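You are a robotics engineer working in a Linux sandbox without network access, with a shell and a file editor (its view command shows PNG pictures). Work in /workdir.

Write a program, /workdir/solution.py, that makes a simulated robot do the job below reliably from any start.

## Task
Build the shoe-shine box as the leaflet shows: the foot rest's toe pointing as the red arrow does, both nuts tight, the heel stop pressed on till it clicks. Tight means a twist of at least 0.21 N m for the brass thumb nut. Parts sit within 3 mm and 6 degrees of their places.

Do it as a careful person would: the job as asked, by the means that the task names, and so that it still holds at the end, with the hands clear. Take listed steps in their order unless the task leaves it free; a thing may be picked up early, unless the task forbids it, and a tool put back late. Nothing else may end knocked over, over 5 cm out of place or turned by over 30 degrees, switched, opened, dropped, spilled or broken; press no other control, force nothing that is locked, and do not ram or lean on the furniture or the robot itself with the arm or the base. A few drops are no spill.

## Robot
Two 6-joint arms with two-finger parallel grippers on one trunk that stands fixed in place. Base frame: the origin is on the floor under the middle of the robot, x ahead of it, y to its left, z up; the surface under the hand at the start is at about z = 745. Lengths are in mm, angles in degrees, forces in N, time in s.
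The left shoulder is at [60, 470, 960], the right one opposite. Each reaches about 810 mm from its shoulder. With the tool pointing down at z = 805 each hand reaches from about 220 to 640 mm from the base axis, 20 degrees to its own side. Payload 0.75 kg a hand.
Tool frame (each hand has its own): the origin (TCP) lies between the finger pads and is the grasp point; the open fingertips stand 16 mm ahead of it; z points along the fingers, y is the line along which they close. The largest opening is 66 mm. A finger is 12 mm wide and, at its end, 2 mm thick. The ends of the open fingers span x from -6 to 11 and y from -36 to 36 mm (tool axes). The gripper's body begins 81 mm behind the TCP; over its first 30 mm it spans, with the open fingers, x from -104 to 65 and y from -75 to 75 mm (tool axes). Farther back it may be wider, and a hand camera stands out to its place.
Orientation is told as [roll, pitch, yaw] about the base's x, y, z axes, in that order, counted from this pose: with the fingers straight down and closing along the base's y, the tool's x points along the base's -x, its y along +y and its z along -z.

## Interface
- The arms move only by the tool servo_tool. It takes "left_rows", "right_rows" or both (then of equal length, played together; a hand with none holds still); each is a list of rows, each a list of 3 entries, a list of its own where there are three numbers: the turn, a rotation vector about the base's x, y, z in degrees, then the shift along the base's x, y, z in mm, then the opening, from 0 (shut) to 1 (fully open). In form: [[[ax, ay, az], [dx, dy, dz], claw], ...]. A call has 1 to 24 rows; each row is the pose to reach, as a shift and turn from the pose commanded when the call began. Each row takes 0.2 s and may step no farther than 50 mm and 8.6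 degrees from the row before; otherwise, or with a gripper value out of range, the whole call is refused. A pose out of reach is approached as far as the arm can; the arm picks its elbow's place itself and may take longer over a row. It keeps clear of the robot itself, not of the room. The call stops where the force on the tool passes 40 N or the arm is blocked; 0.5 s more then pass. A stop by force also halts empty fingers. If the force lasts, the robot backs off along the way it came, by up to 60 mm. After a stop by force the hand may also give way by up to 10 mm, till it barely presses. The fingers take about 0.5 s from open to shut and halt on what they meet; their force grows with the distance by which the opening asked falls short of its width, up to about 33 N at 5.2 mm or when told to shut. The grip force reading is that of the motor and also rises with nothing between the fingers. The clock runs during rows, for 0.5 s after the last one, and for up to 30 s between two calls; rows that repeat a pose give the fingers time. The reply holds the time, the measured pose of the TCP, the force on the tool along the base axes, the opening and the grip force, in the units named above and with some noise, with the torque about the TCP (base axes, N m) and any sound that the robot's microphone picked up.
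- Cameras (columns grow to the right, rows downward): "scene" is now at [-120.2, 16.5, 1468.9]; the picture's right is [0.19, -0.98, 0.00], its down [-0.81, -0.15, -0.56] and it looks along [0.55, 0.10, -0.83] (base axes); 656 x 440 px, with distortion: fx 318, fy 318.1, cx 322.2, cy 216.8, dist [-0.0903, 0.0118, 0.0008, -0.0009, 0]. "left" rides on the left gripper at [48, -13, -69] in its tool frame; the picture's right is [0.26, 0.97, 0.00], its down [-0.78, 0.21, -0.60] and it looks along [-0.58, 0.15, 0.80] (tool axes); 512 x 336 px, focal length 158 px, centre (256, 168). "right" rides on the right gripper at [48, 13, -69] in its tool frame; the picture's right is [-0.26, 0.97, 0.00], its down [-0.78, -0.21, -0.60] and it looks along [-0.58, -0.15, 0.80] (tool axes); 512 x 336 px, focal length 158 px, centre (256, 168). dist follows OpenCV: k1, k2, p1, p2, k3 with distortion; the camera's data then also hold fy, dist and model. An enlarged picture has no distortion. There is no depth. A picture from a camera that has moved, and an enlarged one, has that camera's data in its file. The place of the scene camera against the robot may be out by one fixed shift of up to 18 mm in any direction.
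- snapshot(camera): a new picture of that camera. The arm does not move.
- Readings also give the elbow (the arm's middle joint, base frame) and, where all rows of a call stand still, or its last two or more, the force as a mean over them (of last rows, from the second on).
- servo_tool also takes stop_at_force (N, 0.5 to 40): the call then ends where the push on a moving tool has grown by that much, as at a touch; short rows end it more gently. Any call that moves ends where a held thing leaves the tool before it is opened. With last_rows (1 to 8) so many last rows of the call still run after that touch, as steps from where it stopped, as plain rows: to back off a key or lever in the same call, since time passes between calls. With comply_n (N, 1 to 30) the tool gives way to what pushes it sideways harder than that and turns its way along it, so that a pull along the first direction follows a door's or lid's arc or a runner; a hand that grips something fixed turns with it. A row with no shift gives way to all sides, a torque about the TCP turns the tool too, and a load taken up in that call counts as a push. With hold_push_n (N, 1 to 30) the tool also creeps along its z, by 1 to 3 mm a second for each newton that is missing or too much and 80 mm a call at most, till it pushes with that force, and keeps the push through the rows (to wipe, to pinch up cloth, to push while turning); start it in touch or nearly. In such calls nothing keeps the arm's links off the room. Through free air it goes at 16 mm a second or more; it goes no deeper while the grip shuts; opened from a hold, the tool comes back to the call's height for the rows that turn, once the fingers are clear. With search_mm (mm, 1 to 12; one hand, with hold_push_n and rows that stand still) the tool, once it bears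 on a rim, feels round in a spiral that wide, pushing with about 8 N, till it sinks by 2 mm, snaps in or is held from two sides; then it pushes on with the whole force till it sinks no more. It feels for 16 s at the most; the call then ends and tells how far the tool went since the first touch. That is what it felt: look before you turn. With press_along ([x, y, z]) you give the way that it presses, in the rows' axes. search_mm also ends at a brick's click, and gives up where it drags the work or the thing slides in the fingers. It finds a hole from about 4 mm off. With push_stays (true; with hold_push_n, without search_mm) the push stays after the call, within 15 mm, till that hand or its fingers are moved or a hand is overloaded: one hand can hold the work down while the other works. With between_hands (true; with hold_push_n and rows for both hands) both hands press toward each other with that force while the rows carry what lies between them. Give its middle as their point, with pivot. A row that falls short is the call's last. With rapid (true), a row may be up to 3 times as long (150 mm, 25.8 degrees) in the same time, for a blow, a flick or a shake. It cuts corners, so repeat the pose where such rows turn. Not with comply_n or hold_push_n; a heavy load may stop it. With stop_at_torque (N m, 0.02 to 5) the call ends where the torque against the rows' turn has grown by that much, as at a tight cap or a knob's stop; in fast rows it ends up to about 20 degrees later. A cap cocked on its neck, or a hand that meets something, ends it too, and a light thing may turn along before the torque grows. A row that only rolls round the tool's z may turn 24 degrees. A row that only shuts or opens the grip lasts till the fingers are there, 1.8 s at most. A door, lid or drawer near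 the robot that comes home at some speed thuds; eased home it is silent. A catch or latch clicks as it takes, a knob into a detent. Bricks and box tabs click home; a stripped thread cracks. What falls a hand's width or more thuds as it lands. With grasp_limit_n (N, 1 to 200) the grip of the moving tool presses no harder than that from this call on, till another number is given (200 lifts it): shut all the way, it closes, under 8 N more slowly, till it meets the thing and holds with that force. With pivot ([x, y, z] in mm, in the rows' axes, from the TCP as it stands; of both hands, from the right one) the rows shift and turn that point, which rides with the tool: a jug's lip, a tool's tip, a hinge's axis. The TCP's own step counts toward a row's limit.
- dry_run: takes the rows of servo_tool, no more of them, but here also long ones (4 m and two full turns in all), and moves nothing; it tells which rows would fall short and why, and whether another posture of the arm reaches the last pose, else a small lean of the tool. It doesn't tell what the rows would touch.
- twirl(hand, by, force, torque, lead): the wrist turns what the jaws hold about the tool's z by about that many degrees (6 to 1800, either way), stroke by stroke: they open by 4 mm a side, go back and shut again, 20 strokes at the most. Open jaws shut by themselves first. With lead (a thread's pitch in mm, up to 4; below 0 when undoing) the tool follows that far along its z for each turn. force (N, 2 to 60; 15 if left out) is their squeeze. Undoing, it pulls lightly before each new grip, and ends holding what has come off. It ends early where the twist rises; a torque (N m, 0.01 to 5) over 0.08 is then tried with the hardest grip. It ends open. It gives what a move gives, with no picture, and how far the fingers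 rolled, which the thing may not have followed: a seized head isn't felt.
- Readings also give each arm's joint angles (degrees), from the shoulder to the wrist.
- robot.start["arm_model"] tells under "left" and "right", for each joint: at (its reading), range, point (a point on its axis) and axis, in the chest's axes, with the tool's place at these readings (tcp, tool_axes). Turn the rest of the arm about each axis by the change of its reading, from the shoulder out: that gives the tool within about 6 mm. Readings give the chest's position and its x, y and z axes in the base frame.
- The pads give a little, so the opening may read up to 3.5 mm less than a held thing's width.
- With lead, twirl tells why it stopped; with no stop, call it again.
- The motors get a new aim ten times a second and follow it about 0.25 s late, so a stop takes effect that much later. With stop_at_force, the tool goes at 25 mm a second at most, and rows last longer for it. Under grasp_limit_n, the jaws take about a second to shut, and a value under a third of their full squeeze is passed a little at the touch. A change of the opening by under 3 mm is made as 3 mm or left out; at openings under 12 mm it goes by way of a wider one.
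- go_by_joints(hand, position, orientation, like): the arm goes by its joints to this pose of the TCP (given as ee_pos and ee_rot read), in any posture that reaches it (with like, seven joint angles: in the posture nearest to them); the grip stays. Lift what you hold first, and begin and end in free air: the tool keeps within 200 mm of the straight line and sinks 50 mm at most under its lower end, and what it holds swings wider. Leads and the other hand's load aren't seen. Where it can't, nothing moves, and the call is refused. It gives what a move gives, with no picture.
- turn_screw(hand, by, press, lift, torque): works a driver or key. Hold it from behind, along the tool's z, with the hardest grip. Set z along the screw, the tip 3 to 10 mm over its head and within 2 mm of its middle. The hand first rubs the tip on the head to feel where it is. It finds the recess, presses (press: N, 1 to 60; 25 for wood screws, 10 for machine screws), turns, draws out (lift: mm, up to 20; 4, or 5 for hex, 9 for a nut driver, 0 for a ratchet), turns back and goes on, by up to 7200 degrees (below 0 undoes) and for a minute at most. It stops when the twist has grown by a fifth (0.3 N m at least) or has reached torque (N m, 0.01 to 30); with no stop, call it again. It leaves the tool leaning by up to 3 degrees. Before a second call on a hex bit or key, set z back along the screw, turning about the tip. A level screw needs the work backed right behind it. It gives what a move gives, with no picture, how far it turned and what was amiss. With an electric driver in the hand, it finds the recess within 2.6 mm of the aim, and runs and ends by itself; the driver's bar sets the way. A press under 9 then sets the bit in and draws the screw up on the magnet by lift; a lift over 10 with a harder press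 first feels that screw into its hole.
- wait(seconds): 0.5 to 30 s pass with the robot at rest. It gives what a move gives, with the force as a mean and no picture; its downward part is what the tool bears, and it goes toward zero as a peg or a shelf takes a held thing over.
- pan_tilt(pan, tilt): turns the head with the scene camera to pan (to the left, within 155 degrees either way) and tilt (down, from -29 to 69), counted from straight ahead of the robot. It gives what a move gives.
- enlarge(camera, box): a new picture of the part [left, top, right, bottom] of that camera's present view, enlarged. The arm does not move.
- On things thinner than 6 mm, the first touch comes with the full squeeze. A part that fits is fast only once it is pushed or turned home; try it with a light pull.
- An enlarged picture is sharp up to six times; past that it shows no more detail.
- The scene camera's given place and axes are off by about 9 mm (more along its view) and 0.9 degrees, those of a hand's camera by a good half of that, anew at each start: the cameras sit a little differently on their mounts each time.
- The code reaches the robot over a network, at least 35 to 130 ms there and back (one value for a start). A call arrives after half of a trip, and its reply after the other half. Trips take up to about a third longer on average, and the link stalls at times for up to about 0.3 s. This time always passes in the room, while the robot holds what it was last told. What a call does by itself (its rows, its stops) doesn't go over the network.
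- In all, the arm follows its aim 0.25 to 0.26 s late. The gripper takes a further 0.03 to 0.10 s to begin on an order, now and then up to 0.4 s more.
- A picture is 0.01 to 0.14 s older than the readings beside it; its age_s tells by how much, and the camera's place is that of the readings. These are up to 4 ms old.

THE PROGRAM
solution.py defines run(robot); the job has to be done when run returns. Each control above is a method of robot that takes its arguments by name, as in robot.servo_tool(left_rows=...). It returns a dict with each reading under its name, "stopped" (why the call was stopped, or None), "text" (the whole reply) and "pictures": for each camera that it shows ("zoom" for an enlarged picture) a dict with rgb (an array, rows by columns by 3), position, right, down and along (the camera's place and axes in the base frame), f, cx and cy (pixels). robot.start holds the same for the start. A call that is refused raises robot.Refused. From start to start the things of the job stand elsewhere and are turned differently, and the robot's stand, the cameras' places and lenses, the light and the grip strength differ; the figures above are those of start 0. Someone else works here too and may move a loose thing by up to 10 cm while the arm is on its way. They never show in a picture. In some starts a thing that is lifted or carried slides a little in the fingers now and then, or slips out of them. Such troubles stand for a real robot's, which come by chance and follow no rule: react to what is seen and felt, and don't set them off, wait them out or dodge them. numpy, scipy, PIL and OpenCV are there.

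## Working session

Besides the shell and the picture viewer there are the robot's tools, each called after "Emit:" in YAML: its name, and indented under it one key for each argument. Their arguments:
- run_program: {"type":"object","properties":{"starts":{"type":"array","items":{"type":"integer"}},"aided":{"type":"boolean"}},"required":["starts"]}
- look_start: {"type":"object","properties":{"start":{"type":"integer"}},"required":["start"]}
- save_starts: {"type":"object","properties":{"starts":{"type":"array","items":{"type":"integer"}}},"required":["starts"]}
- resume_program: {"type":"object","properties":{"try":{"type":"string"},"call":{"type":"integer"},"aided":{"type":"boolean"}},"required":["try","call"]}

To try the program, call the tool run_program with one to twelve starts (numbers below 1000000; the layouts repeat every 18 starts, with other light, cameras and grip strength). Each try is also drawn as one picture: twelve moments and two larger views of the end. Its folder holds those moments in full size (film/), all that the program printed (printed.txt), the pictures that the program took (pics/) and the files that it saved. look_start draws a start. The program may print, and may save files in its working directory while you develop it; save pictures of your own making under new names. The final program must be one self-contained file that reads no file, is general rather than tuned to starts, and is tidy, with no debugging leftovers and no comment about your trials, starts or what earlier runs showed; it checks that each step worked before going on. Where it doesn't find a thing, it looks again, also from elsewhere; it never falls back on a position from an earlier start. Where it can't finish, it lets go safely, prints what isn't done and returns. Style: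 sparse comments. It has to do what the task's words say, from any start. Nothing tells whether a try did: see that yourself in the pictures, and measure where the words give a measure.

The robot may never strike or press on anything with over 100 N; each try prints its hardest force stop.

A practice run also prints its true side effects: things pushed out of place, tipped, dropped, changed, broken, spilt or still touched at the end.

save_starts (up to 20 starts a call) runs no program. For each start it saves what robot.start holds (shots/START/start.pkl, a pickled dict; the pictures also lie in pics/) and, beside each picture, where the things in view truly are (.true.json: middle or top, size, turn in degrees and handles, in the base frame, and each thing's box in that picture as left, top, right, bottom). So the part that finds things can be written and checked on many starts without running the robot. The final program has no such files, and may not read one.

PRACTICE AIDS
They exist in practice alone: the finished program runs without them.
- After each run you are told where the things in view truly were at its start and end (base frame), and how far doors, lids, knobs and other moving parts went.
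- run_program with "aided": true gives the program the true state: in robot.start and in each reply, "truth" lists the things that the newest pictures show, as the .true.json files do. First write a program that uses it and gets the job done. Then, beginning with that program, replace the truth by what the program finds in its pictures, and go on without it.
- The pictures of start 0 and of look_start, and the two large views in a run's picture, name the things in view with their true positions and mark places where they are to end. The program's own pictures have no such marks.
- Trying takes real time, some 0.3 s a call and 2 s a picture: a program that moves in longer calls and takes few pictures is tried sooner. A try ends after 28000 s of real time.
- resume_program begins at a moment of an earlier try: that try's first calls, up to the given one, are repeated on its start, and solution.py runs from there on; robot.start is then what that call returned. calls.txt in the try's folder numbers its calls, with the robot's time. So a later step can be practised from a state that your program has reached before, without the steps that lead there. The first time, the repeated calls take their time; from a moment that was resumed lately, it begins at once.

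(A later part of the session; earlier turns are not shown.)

```bash
cd /workdir; cat src/h_work.py
```

```text
# ---------------------------------------------------------------- handling

STROKE, TIGHT = 140 * DEG, 0.3
IN_HAND = spread((1.5, 0.5, 1.5), (1, 2, 1))
TOE = np.array([45.0, 0.0, 168.0])


def in_hand(thing, scale=1):
    return {thing: about(inv(thing.local) @ pose(PAD), IN_HAND * scale)}


def askew(end, a, b):
    """The pose that moves the points `end` and `-end` by a and b."""
    return pose((a + b) / 2, rotmat(np.cross(end, a - b) / (2 * end @ end + 1e-9)))


def beside(thing, misses):
    """Whether a part is too far aside to be in its mates; a wall's hidden ends tell little along its length."""
    return norm(misses[..., int(thing.kind in WALLS):2], axis=-1).max() > 6.5


def all_rolls(q):
    return [np.r_[q[:5], k * np.pi / 3] for k in range(6)]


class Shop(Bench):

    def __init__(self, robot):
        super().__init__(robot)
        self.steps = leaflet_steps()

    def look_pose(self, arm, G, thing=None):
        """A pose over a grasp from which the camera sees past the fingers, and all of a small thing."""
        obstacles, aim, points = self.obstacles(arm), apply(G, PAD), apply(G, PAD)[None]
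        if thing and thing.model.radius < 65:
            aim, points = apply(thing.world, thing.model.centre), outline(thing)
        farther = 30 * (self.looks[thing] // 2 % 3)
        for back, more in sorted(itertools.product((0, 30, 65), (0, 20, 45, 80)), key=sum):
            for ease in (0, 0.25, 0.5):
                R = rotmat(ease * unit(np.cross(G[:3, 2], -UP)) * acos(-G[2, 2])) @ G[:3, :3]
                M = pose(aim - R @ (24, 0, 62 + back + farther) + more * UP, R)
                q = arm.ik(M, True)
                if q is not None:
                    p = apply(inv(arm.fk(q) @ arm.mount), points)
                    in_view = (HAND_FOCUS * abs(p[:, :2]) < p[:, 2:] * HAND_SIZE / 2).all()
                    if in_view and arm.clearance(q, arm.opening, obstacles, None, 13) > 12:
                        return M
        return raised(G, 110)

    def approach(self, arm, thing, grasp):
        """Brings the open fingers over the thing; False if a close look shows that it lies otherwise."""
        arm.opening, self.surveyed = grasp.opening, False
        self.travel(arm, self.look_pose(arm, thing.world @ grasp.pose, thing))
        return self.inspect(arm, thing)

    def reach_down(self, arm, G):
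        above = [arm.ik(backed(G, d) @ inv(arm.bias), True) for d in (45, 30, 16)]
        way = above[0] is not None and (arm.route(above[0], self.obstacles(arm)) or arm.sweep(arm.q, above[0], 20))
        self.follow(arm, way and way + above[1:])
        self.settle(arm, backed(G, 16), within=2.5)
        self.straight(arm, G, 6)
        self.settle(arm, G, within=2)

    def back_off(self, *arms):
        paths = {arm: [arm.q] for arm in arms}
        for arm, distance in itertools.product(arms, (1, 8, 18, 30, 45)):
            q = arm.ik(backed(arm.fk(arm.q), distance), True)
            paths[arm].append(paths[arm][-1] if q is None else q)
        self.send({arm: arm.aims(path[1:]) for arm, path in paths.items()})

    def pick(self, arm, thing, grasp):
        self.reach_down(arm, thing.world @ grasp.pose)
        self.grip(arm, 0)
        if not grasp.width - 5 - 5 * (not grasp.fine) * (grasp.width > 28) < arm.width < grasp.width + 4:
            self.grip(arm, grasp.opening)
            self.back_off(arm)
            if thing.parent and self.looks[thing] > 2:
                self.lose(thing)
            raise Setback("the fingers missed the %s" % thing.kind)
        self.relax(arm)
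        self.hold(arm, thing, grasp)
        self.lift(arm)
        self.check_hold(arm)

    def lift(self, arm):
        """Draws the held thing straight up until it is free."""
        height = max(free_height(arm.held, self.present()) + 10, 20)
        if height > 45:
            self.shake(arm, [raised(arm.tool.world, h) for h in np.r_[1:height:3, [height] * 5]], 0.5)
        else:
            self.follow(arm, [arm.ik(raised(arm.fk(arm.q), h), True) for h in np.r_[1, 4:height:6, height]], False)

    def hold(self, arm, thing, grasp):
        """The fingers square and centre what they take."""
        arm.held, arm.held_width, arm.grasp, arm.origin, arm.tries = thing, arm.width, grasp, (thing.parent, thing.local), 0
        thing.attach(arm.tool)
        self.looks[thing] = 0
        if grasp.fine:
            miss = untwist(pose(-PAD) @ thing.local @ grasp.pose @ pose(PAD)) * [1, 0, 1, 0, 1, 0]
            thing.local = pose(PAD) @ twist(miss) @ pose(-PAD) @ inv(grasp.pose)

    def check_hold(self, arm, views=()):
        """Refits the held part, which may have slid or turned in the fingers."""
        thing = arm.held
        if not arm.gripping:
            raise Setback("the %s slipped out" % thing.kind)
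        views, before = views or [self.hand_view(arm, outline(thing, 8))], thing.local
        trials = [(0.25, before)]
        for scale, reach in ((1, 12), (3, 36), (6, 60)):
            doubt = in_hand(thing, np.array([scale, 1] * 3) if arm.grasp.fine else scale)
            share = pooled(fit([(view, thing) for view in views], doubt, self.present(), reach)[0])
            trials.append((share - 0.015 * scale, thing.local))
            thing.local = before
            if share > 0.55:
                break
        thing.local = max(trials, key=lambda t: t[0])[1]

    def let_go(self, arm, parent=None):
        self.relax(arm)
        arm.held.attach(parent)
        arm.held = arm.target = None
        self.grip(arm, arm.held_width + arm.grasp.opening - arm.grasp.width)
        self.back_off(arm)

    def put(self, arm, M):
        """Sets the held thing down at this pose; a wall is eased into its slot."""
        thing = arm.held
        self.travel(arm, raised(M, 20 if thing.kind in WALLS else 14) @ inv(thing.local))
        self.check_hold(arm)
        if thing.kind in WALLS:
            self.sight(arm, [self.hand_view(arm, around(M[:3, 3], 90))], [self.rack], {}, 14)
            self.shake(arm, [raised(M, h) @ inv(thing.local) for h in np.r_[20:-3:-1, [-3] * 5]], 1.5)
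        else:
            self.straight(arm, raised(M, 5) @ inv(thing.local), 6)
            self.straight(arm, raised(M, -5) @ inv(thing.local), 2.5, False)
        self.let_go(arm)
        thing.local = rest_on(thing.kind, levelled(thing.world[:3, :3]), *apply(thing.world, thing.model.centre)[:2])

    def lower_and_open(self, arm):
        with suppress(Setback):
            self.play({arm: [[[0, 0, 0], [0, 0, -12 * k], 0] for k in range(1, 25)]}, stop_at_force=22)
        self.let_go(arm)

    def rake(self, thing, stroke):
        arm = stroke.arm
        if self.approach(arm, thing, stroke.grasp):
            before = thing.world
            self.reach_down(arm, before @ stroke.grasp.pose)
            self.straight(arm, before @ stroke.target, 6, False)
            self.back_off(arm)
            self.lost.append(thing)
            self.resurvey()
            if norm(thing.world[:3, 3] - before[:3, 3]) < 8:
                raise Setback("the %s doesn't follow the fingers" % thing.kind)

    def trace_slip(self, arm):
        """A part that slipped out is in its place if it was over it, where it lay if it was barely lifted, and else lost."""
        thing, target, (parent, local) = arm.held, arm.target, arm.origin
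        self.let_go(arm)
        if target:
            step, M = target
            thing.parent, thing.local = self.floor, raised(M, step.proud)
            self.verify(arm, thing, step, thing.local)
        elif norm(thing.world[:3, 3] - Frame(local, parent).world[:3, 3]) < 60:
            thing.parent, thing.local = parent, local
        else:
            self.lost.append(thing)

    def recover(self):
        """Frees the hands after a setback and finds out anew where things are."""
        for arm in self.arms:
            if arm.held:
                self.grip(arm, 0)
                if not arm.gripping:
                    self.trace_slip(arm)
                elif free_height(arm.held, self.present()) > 4:
                    self.lift(arm)
            arm.target = None
        self.resurvey()

    def stand_by(self, arm, *busy):
        """Sets the idle hand where its camera sees the box from the side, clear of the other arm's `busy` postures."""
        centre, things = apply(self.floor.world, (0, 0, 110)), self.present() + [s for q in busy for s in self.other(arm).solids(q)]
        for distance, pitch, swing in ((470, 62, -14), (420, 58, -14), (360, 52, -14), (300, 45, -25), (300, 45, -50), (280, 40, 0)):
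            M = self.overlook(arm, centre, distance, pitch, swing * arm.side, 0, 2)
            q = arm.ik(M)
            if q is not None and arm.strain(q) < 4 and arm.clearance(q, 66, things, None, 56) > 55:
                if abs(q - arm.q).max() > 4 * DEG:
                    self.travel(arm, M)
                    self.relax(arm)
                return
        self.park(arm)

    def work_views(self, arm, thing, M):
        """Pictures from all three cameras of where a part meets its mates."""
        model, things = thing.model, self.present()
        foot = box(*zip(model.low - 22, np.minimum(model.high, (999, 999, 40)) + 12), 0)[0]
        zone = np.vstack([apply(M, foot), around(M[:3, 3], 60, -30)])
        views = [self.hand_view(arm, np.vstack([zone, outline(thing, 5)])), self.hand_view(self.other(arm), zone),
                 self.scene_view(self.scene_picture(zone), Frame(self.head.world))]
        still = [t for t in family(self.floor, things) if t is not thing]
        for view, frame in ((views[1], self.other(arm).tool), (views[2], views[2].frame)):
            fit([(view, t) for t in still], {frame: spread(2, 0.25)}, things, 24, (5,))
        return views

    def align(self, arm, goal, views=()):
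        """Looks at the held part and the box together; returns how high the part's higher end is above its goal."""
        thing = arm.held
        views = views or self.work_views(arm, thing, self.floor.world @ goal)
        if self.sight_box(arm, views, in_hand(thing))[thing] < 0.3 or not arm.gripping:
            self.check_hold(arm, views)
            if self.sight_box(arm, views, in_hand(thing))[thing] < 0.18:
                raise Setback("the %s is not seen in the fingers" % thing.kind)
        return self.height(thing, goal)

    def misses(self, thing, goal, points):
        return apply(inv(self.floor.world @ goal) @ thing.world, points) - points

    def height(self, thing, goal):
        return self.misses(thing, goal, thing.model.body * [1, 1, 0])[:, 2].max()

    def holding_at(self, arm, M):
        """The tool pose that holds the part at a pose in the floor's frame."""
        return self.floor.world @ M @ inv(arm.held.local)

    def thread_in(self, arm, M, gate):
        """Lowers the held part past a gate, one end after the other, trying round the place where it is seen."""
        goal, trim, pushes = raised(M, gate.height), np.zeros(3), 0
        for attempt in range(15):
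            ends = self.misses(arm.held, goal, np.array([gate.end, -gate.end]))
            astray = beside(arm.held, ends)
            if ends[:, 2].max() < -2.2 and not astray:
                return
            if attempt == 14 or attempt and self.height(arm.held, goal) > 11:
                raise Setback("the %s doesn't go in" % arm.held.kind)
            k = ends[:, 2].argmin()
            low, high, end = ends[k], ends[1 - k], gate.end * (1 - 2 * k)
            along, lead = unit(end), min(0.11 * norm(end), 8) * (gate.give > 0)
            if attempt and not astray:
                trim = np.clip(0.55 * trim - 0.45 * (high - aimed) * [1, 1, 0], -4, 4)
            aimed = trim + rot_z(2.4 * attempt)[:, 0] * min(0.5 * attempt ** 0.5, 1.6)
            sideways, push = aimed - along * (aimed @ along), along * gate.give * min(1 + 0.4 * pushes, 2.2)
            keys = [(6, *(p * [1, 1, 0] + 8 * UP for p in (low, high))), (7, 7 * UP, 7 * UP)] if astray else []
            if low[2] < -1.8 and norm(end) > 50 and not astray:
                pushes += 1
                keys += [(5, push - 4.5 * UP, push + sideways + 4 * UP), (14, push - 6 * UP, push + sideways - 6 * UP)]
            elif lead:
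                back = sideways - along * gate.give
                keys += [(4, back + 4 * UP, back + (4 + lead) * UP), (11, back - 4 * UP, back + (lead - 4) * UP),
                         (3, push - 4.5 * UP, push + sideways + 2 * UP), (10, push - 6 * UP, push + sideways - 6 * UP)]
            else:
                keys += [(6, aimed + 4 * UP, aimed + 4 * UP), (15, aimed - 6 * UP, aimed - 6 * UP)]
            way = [np.array([low, high])]
            for rows, *key in keys + [(5, *keys[-1][1:])]:
                way += list(np.linspace(way[-1], key, rows + 1)[1:])
            self.shake(arm, [self.holding_at(arm, goal @ askew(end, *pair)) for pair in way[1:]], 1 + 0.06 * attempt)
            self.align(arm, goal)

    def move_heel(self, arm, M, start, end):
        """Moves the held heel stop; returns its miss on the foot rest as that lies then, and how far the toe is lifted."""
        heel, rest = arm.held, self.steps[-2][0].part
        self.shake(arm, [self.holding_at(arm, M @ pose(p)) for p in [*np.linspace(start, end, 10)] + [end] * 7], 0.7)
        views, seated = self.work_views(arm, heel, self.floor.world @ M), rest.local
        self.align(arm, M, views)
        fit([(view, rest) for view in views], {rest: about(pose((-56, 0, 0)), spread((0.8, 0.6, 0.2), (0.4, 4, 1.5)))}, self.present(), 40)
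        self.sight_box(arm, views, {**in_hand(heel), rest: spread(0.5, 0.7)}, reach=10, least=0)
        tipped, rest.local = rest.local @ inv(seated), seated
        return self.misses(heel, tipped @ M, np.zeros(3)), (apply(tipped, TOE) - TOE)[2]

    def ease_on(self, arm, M):
        """Sets the heel stop on its pins with next to no force, for the foot rest lies loose and tips easily."""
        at, trim, drift, tries, looks = self.misses(arm.held, M, np.zeros(3)), np.zeros(3), np.zeros(3), 0, 0
        while tries < 7:
            aside = rot_z(2.4 * tries)[:, 0] * min(0.5 * tries ** 0.5, 1.6)
            start, at, looks = at, aside + trim + 12 * UP, looks + 1
            miss, toe = self.move_heel(arm, M, start, at)
            if toe > 4 and miss[2] > 10:
                step = self.steps[-2][0]
                step.part, step.done = None, False
                raise Setback("the foot rest is off its pillar")
            error = miss - aside - 12 * UP
            trim = np.clip(trim - 0.7 * error, -5, 5)
            if norm(error) < 1.3 or looks == 3:
                tries, looks = tries + 1, 0
                for height in (6, 3):
                    start, at = at, aside + trim + drift + height * UP
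                    miss, toe = self.move_heel(arm, M, start, at)
                    if miss[2] > 7.8 or toe > 4:
                        drift = np.clip(drift - 0.6 * (miss - aside - 9 * UP), -3, 3)
                        break
                else:
                    return
        raise Setback("the heel stop doesn't go on")

    def seat(self, arm, M):
        self.straight(arm, self.holding_at(arm, raised(M, -3)), 4, False)
        height = self.align(arm, M)
        for deeper in (3, 5, 6):
            if height < 1.8:
                break
            heights = np.r_[np.linspace(max(height - 4, -3), -deeper, 10), [-deeper] * 6]
            self.shake(arm, [self.holding_at(arm, raised(M, h)) for h in heights])
            before, height = height, self.align(arm, M)
            if height > before - 0.3:
                break

    def insert(self, arm, step, M):
        thing, floor, top = arm.held, self.floor, step.gates[0].height
        hover = self.holding_at(arm, step.aside @ raised(M, top + HOVER))
        q = arm.ik(hover, True)
        if q is None:
            raise Setback("the %s arm doesn't reach" % arm.name)
        if thing.kind == "nut":
            M = M @ flat(0, 0, 0, STROKE + q[5])
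            hover = self.holding_at(arm, raised(M, top + HOVER))
        self.stand_by(self.other(arm), *(all_rolls(q) if thing.kind == "nut" else [q]))
        self.travel(arm, hover)
        self.check_hold(arm)
        arm.target = step, M
        self.align(arm, raised(M, top))
        self.clicked = False
        for gate in step.gates:
            if self.height(thing, M) > gate.height + 16:
                self.straight(arm, self.holding_at(arm, raised(M, gate.height + 6)), 4, False)
                self.align(arm, raised(M, gate.height))
            if thing.kind == "heel stop":
                self.ease_on(arm, M)
            else:
                self.thread_in(arm, M, gate)
        if thing.kind == "nut":
            turns = [M @ flat(0, 0, 3.5, -a) for a in np.linspace(0, 2 * STROKE, 39)]
            self.follow(arm, [arm.ik(self.holding_at(arm, turn) @ inv(arm.bias), True) for turn in turns], False)
        elif not step.proud:
            self.seat(arm, M)
        if beside(thing, self.misses(thing, M, thing.model.centre)):
            raise Setback("the %s is beside its place" % thing.kind)
        self.let_go(arm, floor)
        self.verify(arm, thing, step, raised(M, step.proud))

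    def centre_on(self, arm, step, above=0.0):
        """Looks at a nut on its rod and sets the open fingers round it; returns how high it stands."""
        nut, floor, M = step.part, self.floor, step.poses[0]
        nut.local = raised(M, nut.local[2, 3] - M[2, 3])
        views = self.work_views(arm, nut, floor.world @ M)
        if self.sight_box(arm, views, {nut: spread((0.2, 0.2, 2), 0.3)})[nut] < 0.2:
            step.part = None
            raise Setback("the nut is not on its rod")
        self.settle(arm, pose(apply(floor.world @ M, (0, 0, 20.5 + above)), levelled(arm.tool.world[:3, :3])), within=1.2)
        return nut.local[2, 3] - M[2, 3]

    def twist_home(self, arm, goal):
        """Turns on in small steps; tells whether the twist reading got up to the goal."""
        twists = [0, 0]
        while len(twists) < 16 and arm.width > 27 and np.mean(twists[-3:]) < goal:
            self.roll(arm, 5 * DEG, stop_at_torque=0.6)
            twists.append(arm.twist)
        return np.mean(twists[-3:]) >= goal

    def tighten(self, step):
        """Runs a started nut down, stroke by stroke, and twists it tight."""
        point = apply(self.floor.world @ step.poses[0], (0, 0, 47))
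        arm = self.arms[int(point[1] < 30)]
        q = arm.ik(pose(point, slanted(arm, point, 0, 0, -STROKE / DEG)), True)
        if q is None:
            raise Setback("the %s arm doesn't reach the nut" % arm.name)
        self.stand_by(self.other(arm), *all_rolls(q))
        arm.opening = 39
        self.travel(arm, arm.fk(q))
        start = height = self.centre_on(arm, step, 26)
        self.centre_on(arm, step)
        friction, met, goal = [0.05], False, TIGHT
        for stroke in range(1, 19):
            self.grip(arm, 0)
            if arm.width < 26:
                met = True
            elif met and height < 1.8:
                step.done, goal = self.twist_home(arm, goal + np.mean(friction)), max(goal - 0.02, 0.23)
            else:
                self.roll(arm, 2 * STROKE, 12 * DEG, stop_at_torque=0.12)
                met = bool(self.reply["stopped"]) or arm.twist > 0.12 + np.mean(friction) or height < 0.6
            self.relax(arm)
            self.grip(arm, 39)
            if step.done or stroke > 4 and height > start - 0.7 > 5:
                break
            self.roll(arm, -STROKE - arm.q[5])
            friction.append(-arm.twist)
            if met or stroke % 2 == 0:
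                height = self.centre_on(arm, step)
        self.back_off(arm)
        if not step.done:
            step.part = step.part if height < 5.5 else None
            raise Setback("a nut doesn't get tight")
        step.part.local = step.poses[0]

    def reach_to_touch(self, arm, point, slant, opening, alone):
        """Brings the fingertips down on a point of the box; returns the posture."""
        arm.opening = opening
        self.travel(arm, raised(touch(arm, apply(self.floor.world, point), *slant), 35), alone)
        self.watch_floor(arm, point[0] / 70)
        G = touch(arm, apply(self.floor.world, point), *slant)
        self.straight(arm, raised(G, 9))
        self.settle(arm, raised(G, 9))
        self.straight(arm, G, 3, False)
        return arm.q

    def press_heel(self, step):
        """One hand holds the foot rest down while the other presses the heel stop until it clicks."""
        heel, points = step.part, np.array([(45, 0, 181), (-77, 0, 199)])
        places = apply(self.floor.world, points)
        holder, presser = arms = self.arms[::1 if places[0, 1] > places[1, 1] else -1]
        hold, press = press_slants(arms, places)
        self.lean(holder, self.reach_to_touch(holder, points[0], hold, 18, True), np.linspace(1, 8, 5))
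        try:
            q, force = self.reach_to_touch(presser, points[1], press, 0, False), 0
            while not self.clicked and force < 45 and presser.force[2] < 32:
                self.lean(presser, q, force + np.arange(1, 4))
                force += 3
            self.lean(presser, q, np.linspace(force, 0, 6))
            self.back_off(presser)
        finally:
            self.relax(holder)
            self.back_off(holder)
        if not self.clicked:
            step.part = None
            self.stand_by(self.arms[0], self.arms[1].q)
            self.verify(self.arms[1], heel, step, raised(heel.local, step.poses[0][2, 3] + step.proud - heel.local[2, 3]))
            raise Setback("the heel stop doesn't click")
        heel.local, step.done = raised(heel.local, -step.proud), True

    def verify(self, arm, thing, step, M):
        """Ticks the step off if the part is seen in its place, or fits the pictures as well there as anywhere."""
        views = self.work_views(arm, thing, self.floor.world @ M)
        for again in range(1 + (thing.kind == "post")):
            if again:
                turn_post(thing, self.present(), views)
            share = self.sight_box(arm, views, {thing: spread(2.5, 2.5)}, least=0)[thing]
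        found, miss = thing.local, inv(M) @ thing.local
        turn = acos(miss[2, 2]) if thing.kind in ROUND else norm(rotvec(miss[:3, :3]))
        close = norm(apply(miss, thing.model.centre) - thing.model.centre) < 2.7 and turn < 5.5 * DEG
        supports = []
        for thing.local in (found, M):
            edges, _ = fit([(view, thing) for view in views], {thing: spread(0.15, 0.15)}, self.present())
            supports.append(sum(e.support() for e in edges))
        if share > 0.25 and (close or supports[1] > 0.95 * supports[0] and turn < 45 * DEG):
            step.part, step.done, thing.local = thing, not step.proud, M
        else:
            thing.local = found if share > 0.25 else M

    def carry(self, poses, holds):
        """Both hands lift the floor by its rods and take it through the poses."""
        floor, holds = self.floor, dict(zip(self.arms, holds))
        for arm, hold in holds.items():
            arm.opening = 26
            self.travel(arm, self.look_pose(arm, rod_grasp(arm, floor.world, *hold)), arm is self.arms[0])
            self.watch_floor(arm, hold[0])
            self.reach_down(arm, rod_grasp(arm, floor.world, *hold))
        poses = [floor.world] + poses[1:]
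        way = [raised(poses[0], h) for h in (1, 5, 10, 15)]
        for A, B in zip(poses, poses[1:]):
            n = int(shift_between(A, B, floor.model) / 14) + 1
            way += [raised(blend(A, B, (k + 1) / n), 15) for k in range(n)]
        paths = {arm: [arm.ik(rod_grasp(arm, M, *hold) @ inv(arm.bias), True) for M in way] for arm, hold in holds.items()}
        try:
            for arm in self.arms:
                arm.opening = 0
            self.send({arm: [arm.aim] * 3 for arm in self.arms})
            if not all(1.5 < arm.width < 9 and all(q is not None for q in paths[arm]) for arm in self.arms):
                raise Setback("the hands can't carry the box")
            for part in (slice(4), slice(4, None)):
                self.send({arm: arm.aims(path[part]) for arm, path in paths.items()})
        finally:
            k = np.argmin(sum(norm(np.array([arm.q + 9 if q is None else q for q in path]) - arm.q, axis=1) for arm, path in paths.items()))
            floor.local = raised(way[k], TABLE_Z - way[k][2, 3])
            heights = np.linspace(way[k][2, 3] - TABLE_Z, -1, 6)
            self.send({arm: arm.aims([arm.ik(rod_grasp(arm, raised(floor.world, h), *hold) @ inv(arm.bias), True) for h in heights])
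                       for arm, hold in holds.items()})
            for arm in self.arms:
                arm.opening = 26
            self.send({arm: [arm.aim_for(arm.q, 0)] * 3 for arm in self.arms})
            self.back_off(*self.arms)
        for arm, hold in holds.items():
            self.watch_floor(arm, hold[0], (5, 2), 25)

    def watch_floor(self, arm, end, *leeways):
        """Refits the box from a look at one end of it."""
        self.sight_box(arm, [self.hand_view(arm, around(apply(self.floor.world, (70 * end, 0, 21)), 105, 110))], {}, *leeways)
```

View /workdir/v/end_039.png

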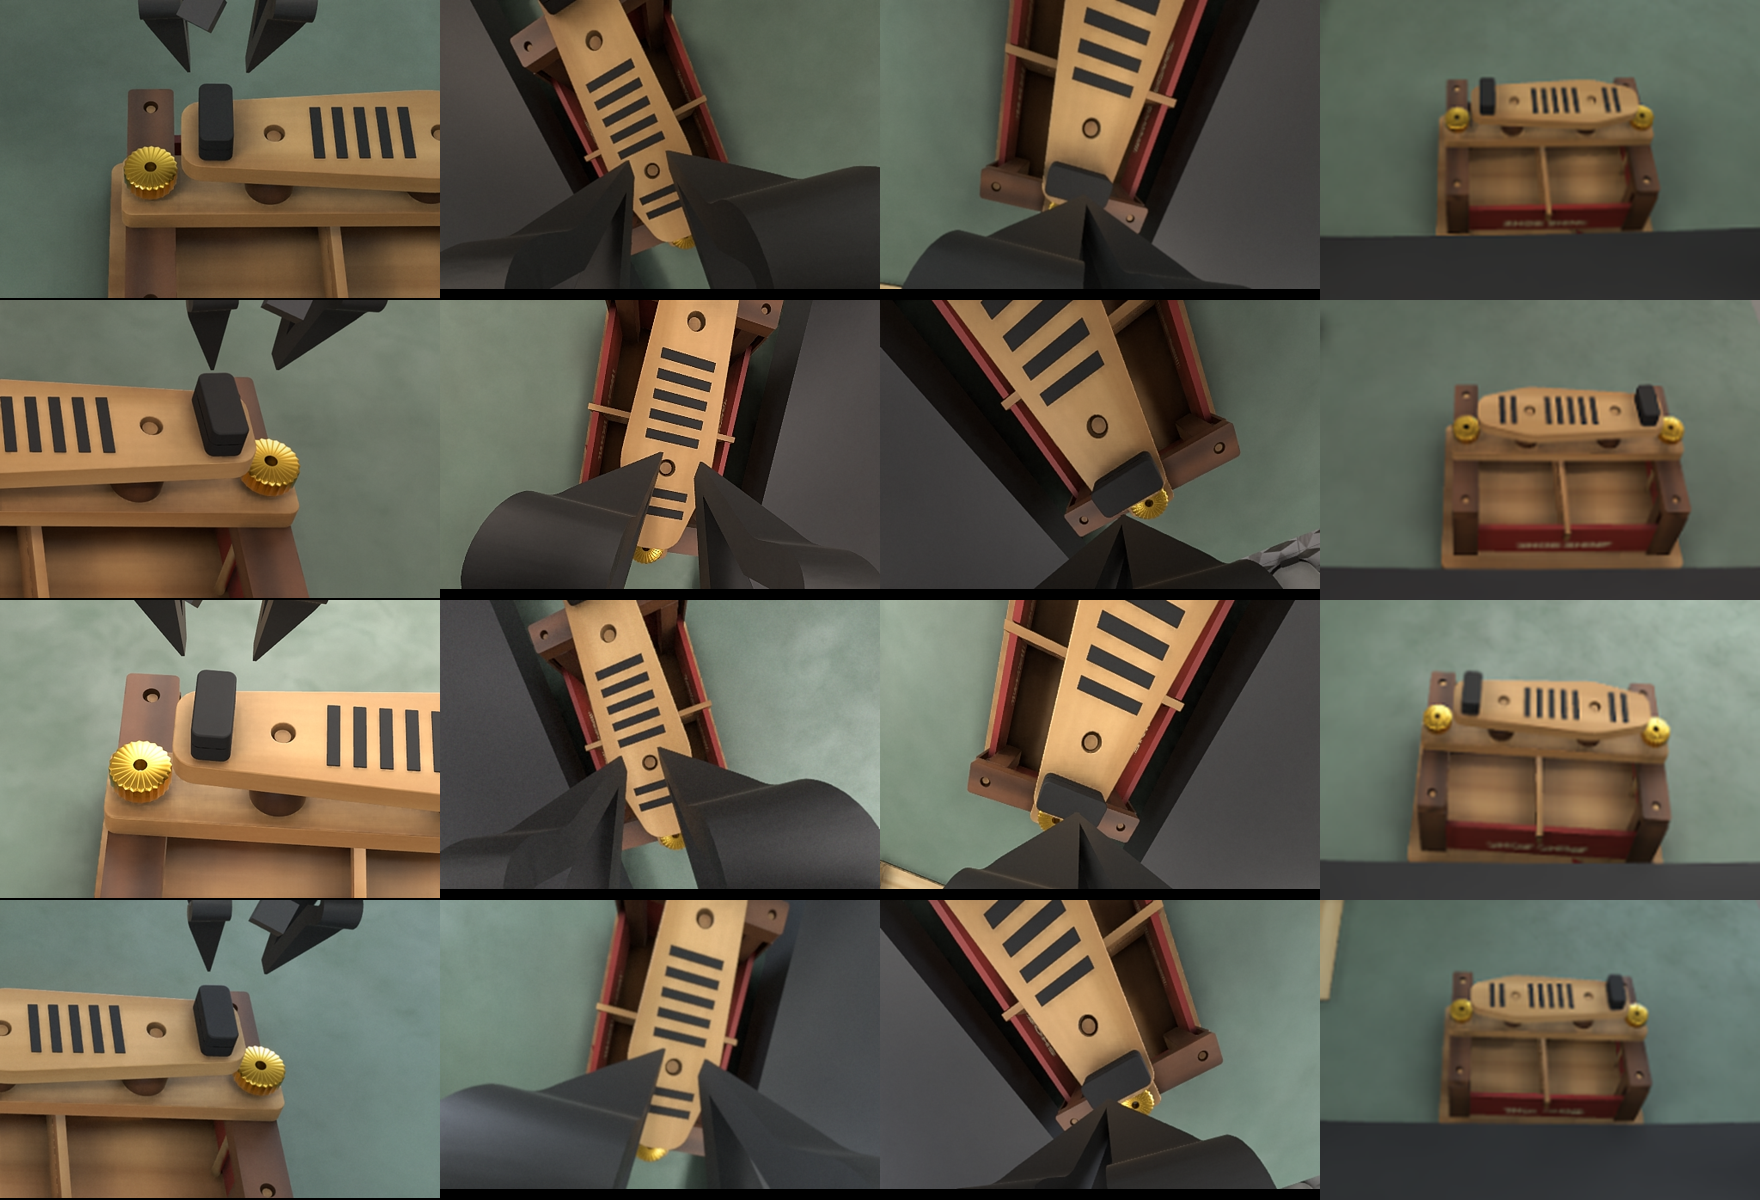

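Emit:
run_program:
  starts: [3004,3005,3006,3007]

```text
start 3004: the program ran to its end; ended at 1823 s after 996 calls; force stops 0; side effects: none; picture: runs/040_start3004/film.png
truly, at the start (base frame, mm): shine box floor middle [417.0, 99.0, 817.0], turned -21.0 degrees; grooved corner post middle [718.0, 514.0, 800.0], turned 70.0 degrees; grooved corner post middle [635.0, 197.0, 800.0], turned 53.0 degrees; grooved corner post middle [465.0, 353.0, 806.0], turned -107.0 degrees; grooved corner post middle [567.0, 609.0, 759.0], turned 178.0 degrees; notched side wall middle [414.0, 466.0, 778.0], turned -110.0 degrees; tall end wall middle [502.0, 434.0, 792.0], turned -110.0 degrees; notched side wall middle [458.0, 450.0, 778.0], turned -110.0 degrees; tall end wall middle [547.0, 418.0, 792.0], turned -110.0 degrees; eared divider middle [370.0, 482.0, 778.0], turned -110.0 degrees; cross rail middle [649.0, -358.0, 752.0], turned -87.0 degrees; turned pillar middle [320.0, -154.0, 767.0], turned -152.0 degrees; cross rail middle [567.0, -440.0, 752.0], turned 107.0 degrees; turned pillar middle [345.0, -301.0, 767.0], turned 110.0 degrees; long bridge bar middle [675.0, -114.0, 757.0], turned -4.0 degrees; sole-shaped foot rest middle [493.0, -216.0, 756.0], turned -14.0 degrees
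truly, at the end (base frame, mm): shine box floor middle [299.0, -108.0, 817.0], turned -90.0 degrees; grooved corner post middle [234.0, 4.0, 807.0], turned 89.0 degrees; grooved corner post middle [366.0, 4.0, 807.0], turned 0.0 degrees; grooved corner post middle [233.0, -219.0, 807.0], turned 180.0 degrees; notched side wall middle [226.0, -107.0, 793.0], turned 90.0 degrees; tall end wall middle [301.0, 11.0, 807.0], turned 180.0 degrees; notched side wall middle [374.0, -108.0, 793.0], turned 90.0 degrees; tall end wall middle [300.0, -226.0, 807.0], turned 0.0 degrees; eared divider middle [300.0, -107.0, 793.0], turned 180.0 degrees; cross rail middle [300.0, 5.0, 858.0], turned -90.0 degrees; turned pillar middle [300.0, -62.0, 901.0], turned -154.0 degrees; cross rail middle [299.0, -219.0, 858.0], turned 90.0 degrees; turned pillar middle [299.0, -152.0, 901.0], turned -156.0 degrees; long bridge bar middle [300.0, -107.0, 877.0], turned 90.0 degrees; sole-shaped foot rest middle [299.0, -110.0, 924.0], turned -91.0 degrees; brass thumb nut middle [299.0, -220.0, 887.0], turned 58.0 degrees
The box is built.

start 3005: the program ran to its end; ended at 1803 s after 1019 calls; force stops 0; side effects: none; picture: runs/040_start3005/film.png
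truly, at the start (base frame, mm): shine box floor middle [429.0, 32.0, 817.0], turned -145.0 degrees; grooved corner post middle [613.0, 572.0, 800.0], turned -69.0 degrees; grooved corner post middle [664.0, 173.0, 800.0], turned -13.0 degrees; grooved corner post middle [517.0, 289.0, 806.0], turned -57.0 degrees; grooved corner post middle [691.0, 399.0, 800.0], turned -60.0 degrees; notched side wall middle [395.0, 368.0, 778.0], turned -78.0 degrees; tall end wall middle [488.0, 387.0, 792.0], turned -78.0 degrees; notched side wall middle [442.0, 378.0, 778.0], turned -78.0 degrees; tall end wall middle [534.0, 396.0, 792.0], turned -78.0 degrees; eared divider middle [349.0, 359.0, 778.0], turned -78.0 degrees; cross rail middle [717.0, -275.0, 752.0], turned -118.0 degrees; turned pillar middle [384.0, -425.0, 767.0], turned -19.0 degrees; cross rail middle [504.0, -367.0, 752.0], turned -71.0 degrees; turned pillar middle [373.0, -250.0, 767.0], turned 94.0 degrees; long bridge bar middle [467.0, -179.0, 757.0], turned 0.0 degrees; sole-shaped foot rest middle [508.0, -273.0, 756.0], turned 1.0 degrees
truly, at the end (base frame, mm): shine box floor middle [297.0, -107.0, 817.0], turned -92.0 degrees; grooved corner post middle [227.0, -216.0, 807.0], turned 178.0 degrees; grooved corner post middle [234.0, 7.0, 807.0], turned 88.0 degrees; grooved corner post middle [360.0, -220.0, 807.0], turned -92.0 degrees; grooved corner post middle [366.0, 4.0, 807.0], turned -2.0 degrees; notched side wall middle [223.0, -104.0, 793.0], turned -92.0 degrees; tall end wall middle [300.0, 12.0, 807.0], turned -2.0 degrees; notched side wall middle [371.0, -108.0, 793.0], turned -92.0 degrees; tall end wall middle [293.0, -226.0, 807.0], turned 179.0 degrees; eared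 divider middle [296.0, -107.0, 793.0], turned -1.0 degrees; cross rail middle [300.0, 6.0, 858.0], turned -91.0 degrees; turned pillar middle [294.0, -151.0, 901.0], turned 42.0 degrees; cross rail middle [293.0, -218.0, 858.0], turned -92.0 degrees; turned pillar middle [298.0, -61.0, 901.0], turned 122.0 degrees; long bridge bar middle [296.0, -106.0, 877.0], turned 88.0 degrees; sole-shaped foot rest middle [296.0, -108.0, 924.0], turned -92.0 degrees
Setback: the right arm has no free way
The box is built.

start 3006: the program ran to its end; ended at 2180 s after 1147 calls; force stops 0; side effects: none; picture: runs/040_start3006/film.png
truly, at the start (base frame, mm): shine box floor middle [450.0, 6.0, 817.0], turned 5.0 degrees; grooved corner post middle [634.0, 198.0, 800.0], turned -123.0 degrees; grooved corner post middle [731.0, 453.0, 800.0], turned -158.0 degrees; grooved corner post middle [424.0, 205.0, 800.0], turned -22.0 degrees; grooved corner post middle [529.0, 477.0, 806.0], turned 8.0 degrees; notched side wall middle [451.0, 390.0, 778.0], turned -90.0 degrees; tall end wall middle [545.0, 390.0, 792.0], turned -90.0 degrees; notched side wall middle [498.0, 390.0, 778.0], turned -90.0 degrees; tall end wall middle [592.0, 390.0, 792.0], turned -90.0 degrees; eared divider middle [404.0, 390.0, 778.0], turned -90.0 degrees; cross rail middle [637.0, -339.0, 752.0], turned 96.0 degrees; turned pillar middle [390.0, -298.0, 767.0], turned -83.0 degrees; cross rail middle [513.0, -398.0, 752.0], turned -87.0 degrees; turned pillar middle [475.0, -336.0, 767.0], turned 180.0 degrees; long bridge bar middle [463.0, -159.0, 757.0], turned -3.0 degrees; sole-shaped foot rest middle [708.0, -248.0, 756.0], turned -175.0 degrees
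truly, at the end (base frame, mm): shine box floor middle [295.0, -110.0, 817.0], turned 91.0 degrees; grooved corner post middle [230.0, -222.0, 807.0], turned -179.0 degrees; grooved corner post middle [228.0, 1.0, 807.0], turned 90.0 degrees; grooved corner post middle [362.0, -221.0, 807.0], turned -90.0 degrees; grooved corner post middle [360.0, 3.0, 807.0], turned 1.0 degrees; notched side wall middle [221.0, -111.0, 793.0], turned -89.0 degrees; tall end wall middle [293.0, 10.0, 807.0], turned 0.0 degrees; notched side wall middle [369.0, -109.0, 793.0], turned -89.0 degrees; tall end wall middle [296.0, -229.0, 807.0], turned -179.0 degrees; eared divider middle [294.0, -110.0, 793.0], turned 1.0 degrees; cross rail middle [294.0, 2.0, 858.0], turned 91.0 degrees; turned pillar middle [296.0, -155.0, 901.0], turned -23.0 degrees; cross rail middle [296.0, -222.0, 858.0], turned -89.0 degrees; turned pillar middle [295.0, -65.0, 901.0], turned -152.0 degrees; long bridge bar middle [296.0, -109.0, 877.0], turned 91.0 degrees; sole-shaped foot rest middle [295.0, -107.0, 924.0], turned 90.0 degrees
Setback: stopped in row 5 (right hand): the held thing left the tool; the commanded pose is now the measured one
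Setback: the heel stop doesn't go on
The box is built.

start 3007: the program ran to its end; ended at 1180 s after 546 calls; force stops 0; side effects: none; picture: runs/040_start3007/film.png
truly, at the start (base frame, mm): shine box floor middle [529.0, 89.0, 817.0], turned -85.0 degrees; grooved corner post middle [699.0, 567.0, 800.0], turned 2.0 degrees; grooved corner post middle [540.0, 567.0, 800.0], turned -179.0 degrees; grooved corner post middle [322.0, 382.0, 800.0], turned 62.0 degrees; grooved corner post middle [612.0, 253.0, 774.0], turned -43.0 degrees; notched side wall middle [492.0, 400.0, 778.0], turned -90.0 degrees; tall end wall middle [586.0, 400.0, 792.0], turned -90.0 degrees; notched side wall middle [539.0, 400.0, 778.0], turned -90.0 degrees; tall end wall middle [633.0, 400.0, 792.0], turned -90.0 degrees; eared divider middle [445.0, 400.0, 778.0], turned -90.0 degrees; cross rail middle [488.0, -294.0, 752.0], turned -87.0 degrees; turned pillar middle [326.0, -37.0, 767.0], turned -42.0 degrees; cross rail middle [638.0, -385.0, 752.0], turned -163.0 degrees; turned pillar middle [440.0, -445.0, 767.0], turned 153.0 degrees; long bridge bar middle [495.0, -114.0, 757.0], turned -1.0 degrees; sole-shaped foot rest middle [592.0, -198.0, 756.0], turned 1.0 degrees
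truly, at the end (base frame, mm): shine box floor middle [297.0, 109.0, 817.0], turned -90.0 degrees; grooved corner post middle [699.0, 567.0, 800.0], turned 2.0 degrees; grooved corner post middle [230.0, 221.0, 807.0], turned 90.0 degrees; grooved corner post middle [362.0, 221.0, 807.0], turned 0.0 degrees; grooved corner post middle [231.0, -3.0, 807.0], turned -179.0 degrees; notched side wall middle [492.0, 400.0, 778.0], turned -90.0 degrees; tall end wall middle [586.0, 400.0, 792.0], turned -90.0 degrees; notched side wall middle [539.0, 400.0, 778.0], turned -90.0 degrees; tall end wall middle [633.0, 400.0, 792.0], turned -90.0 degrees; eared divider middle [445.0, 400.0, 778.0], turned -90.0 degrees; cross rail middle [488.0, -294.0, 752.0], turned -87.0 degrees; turned pillar middle [296.0, -326.0, 767.0], turned -83.0 degrees; cross rail middle [638.0, -385.0, 752.0], turned -163.0 degrees; turned pillar middle [440.0, -445.0, 767.0], turned 153.0 degrees; long bridge bar middle [495.0, -114.0, 757.0], turned -1.0 degrees; sole-shaped foot rest middle [592.0, -198.0, 756.0], turned 1.0 degrees
Setback: no post can be taken
Setback: no post can be taken
Setback: no post can be taken
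Setback: no post can be taken
Setback: the post is not where it was
Setback: no post is to be found
Setback: no post is to be found
Setback: no post is to be found
Setback: no post can be taken
Not done: post (1), side wall (2), end wall (2), divider (1), rail (2), bridge (1), nut (2), pillar (2), foot rest (1), heel stop (1)
```

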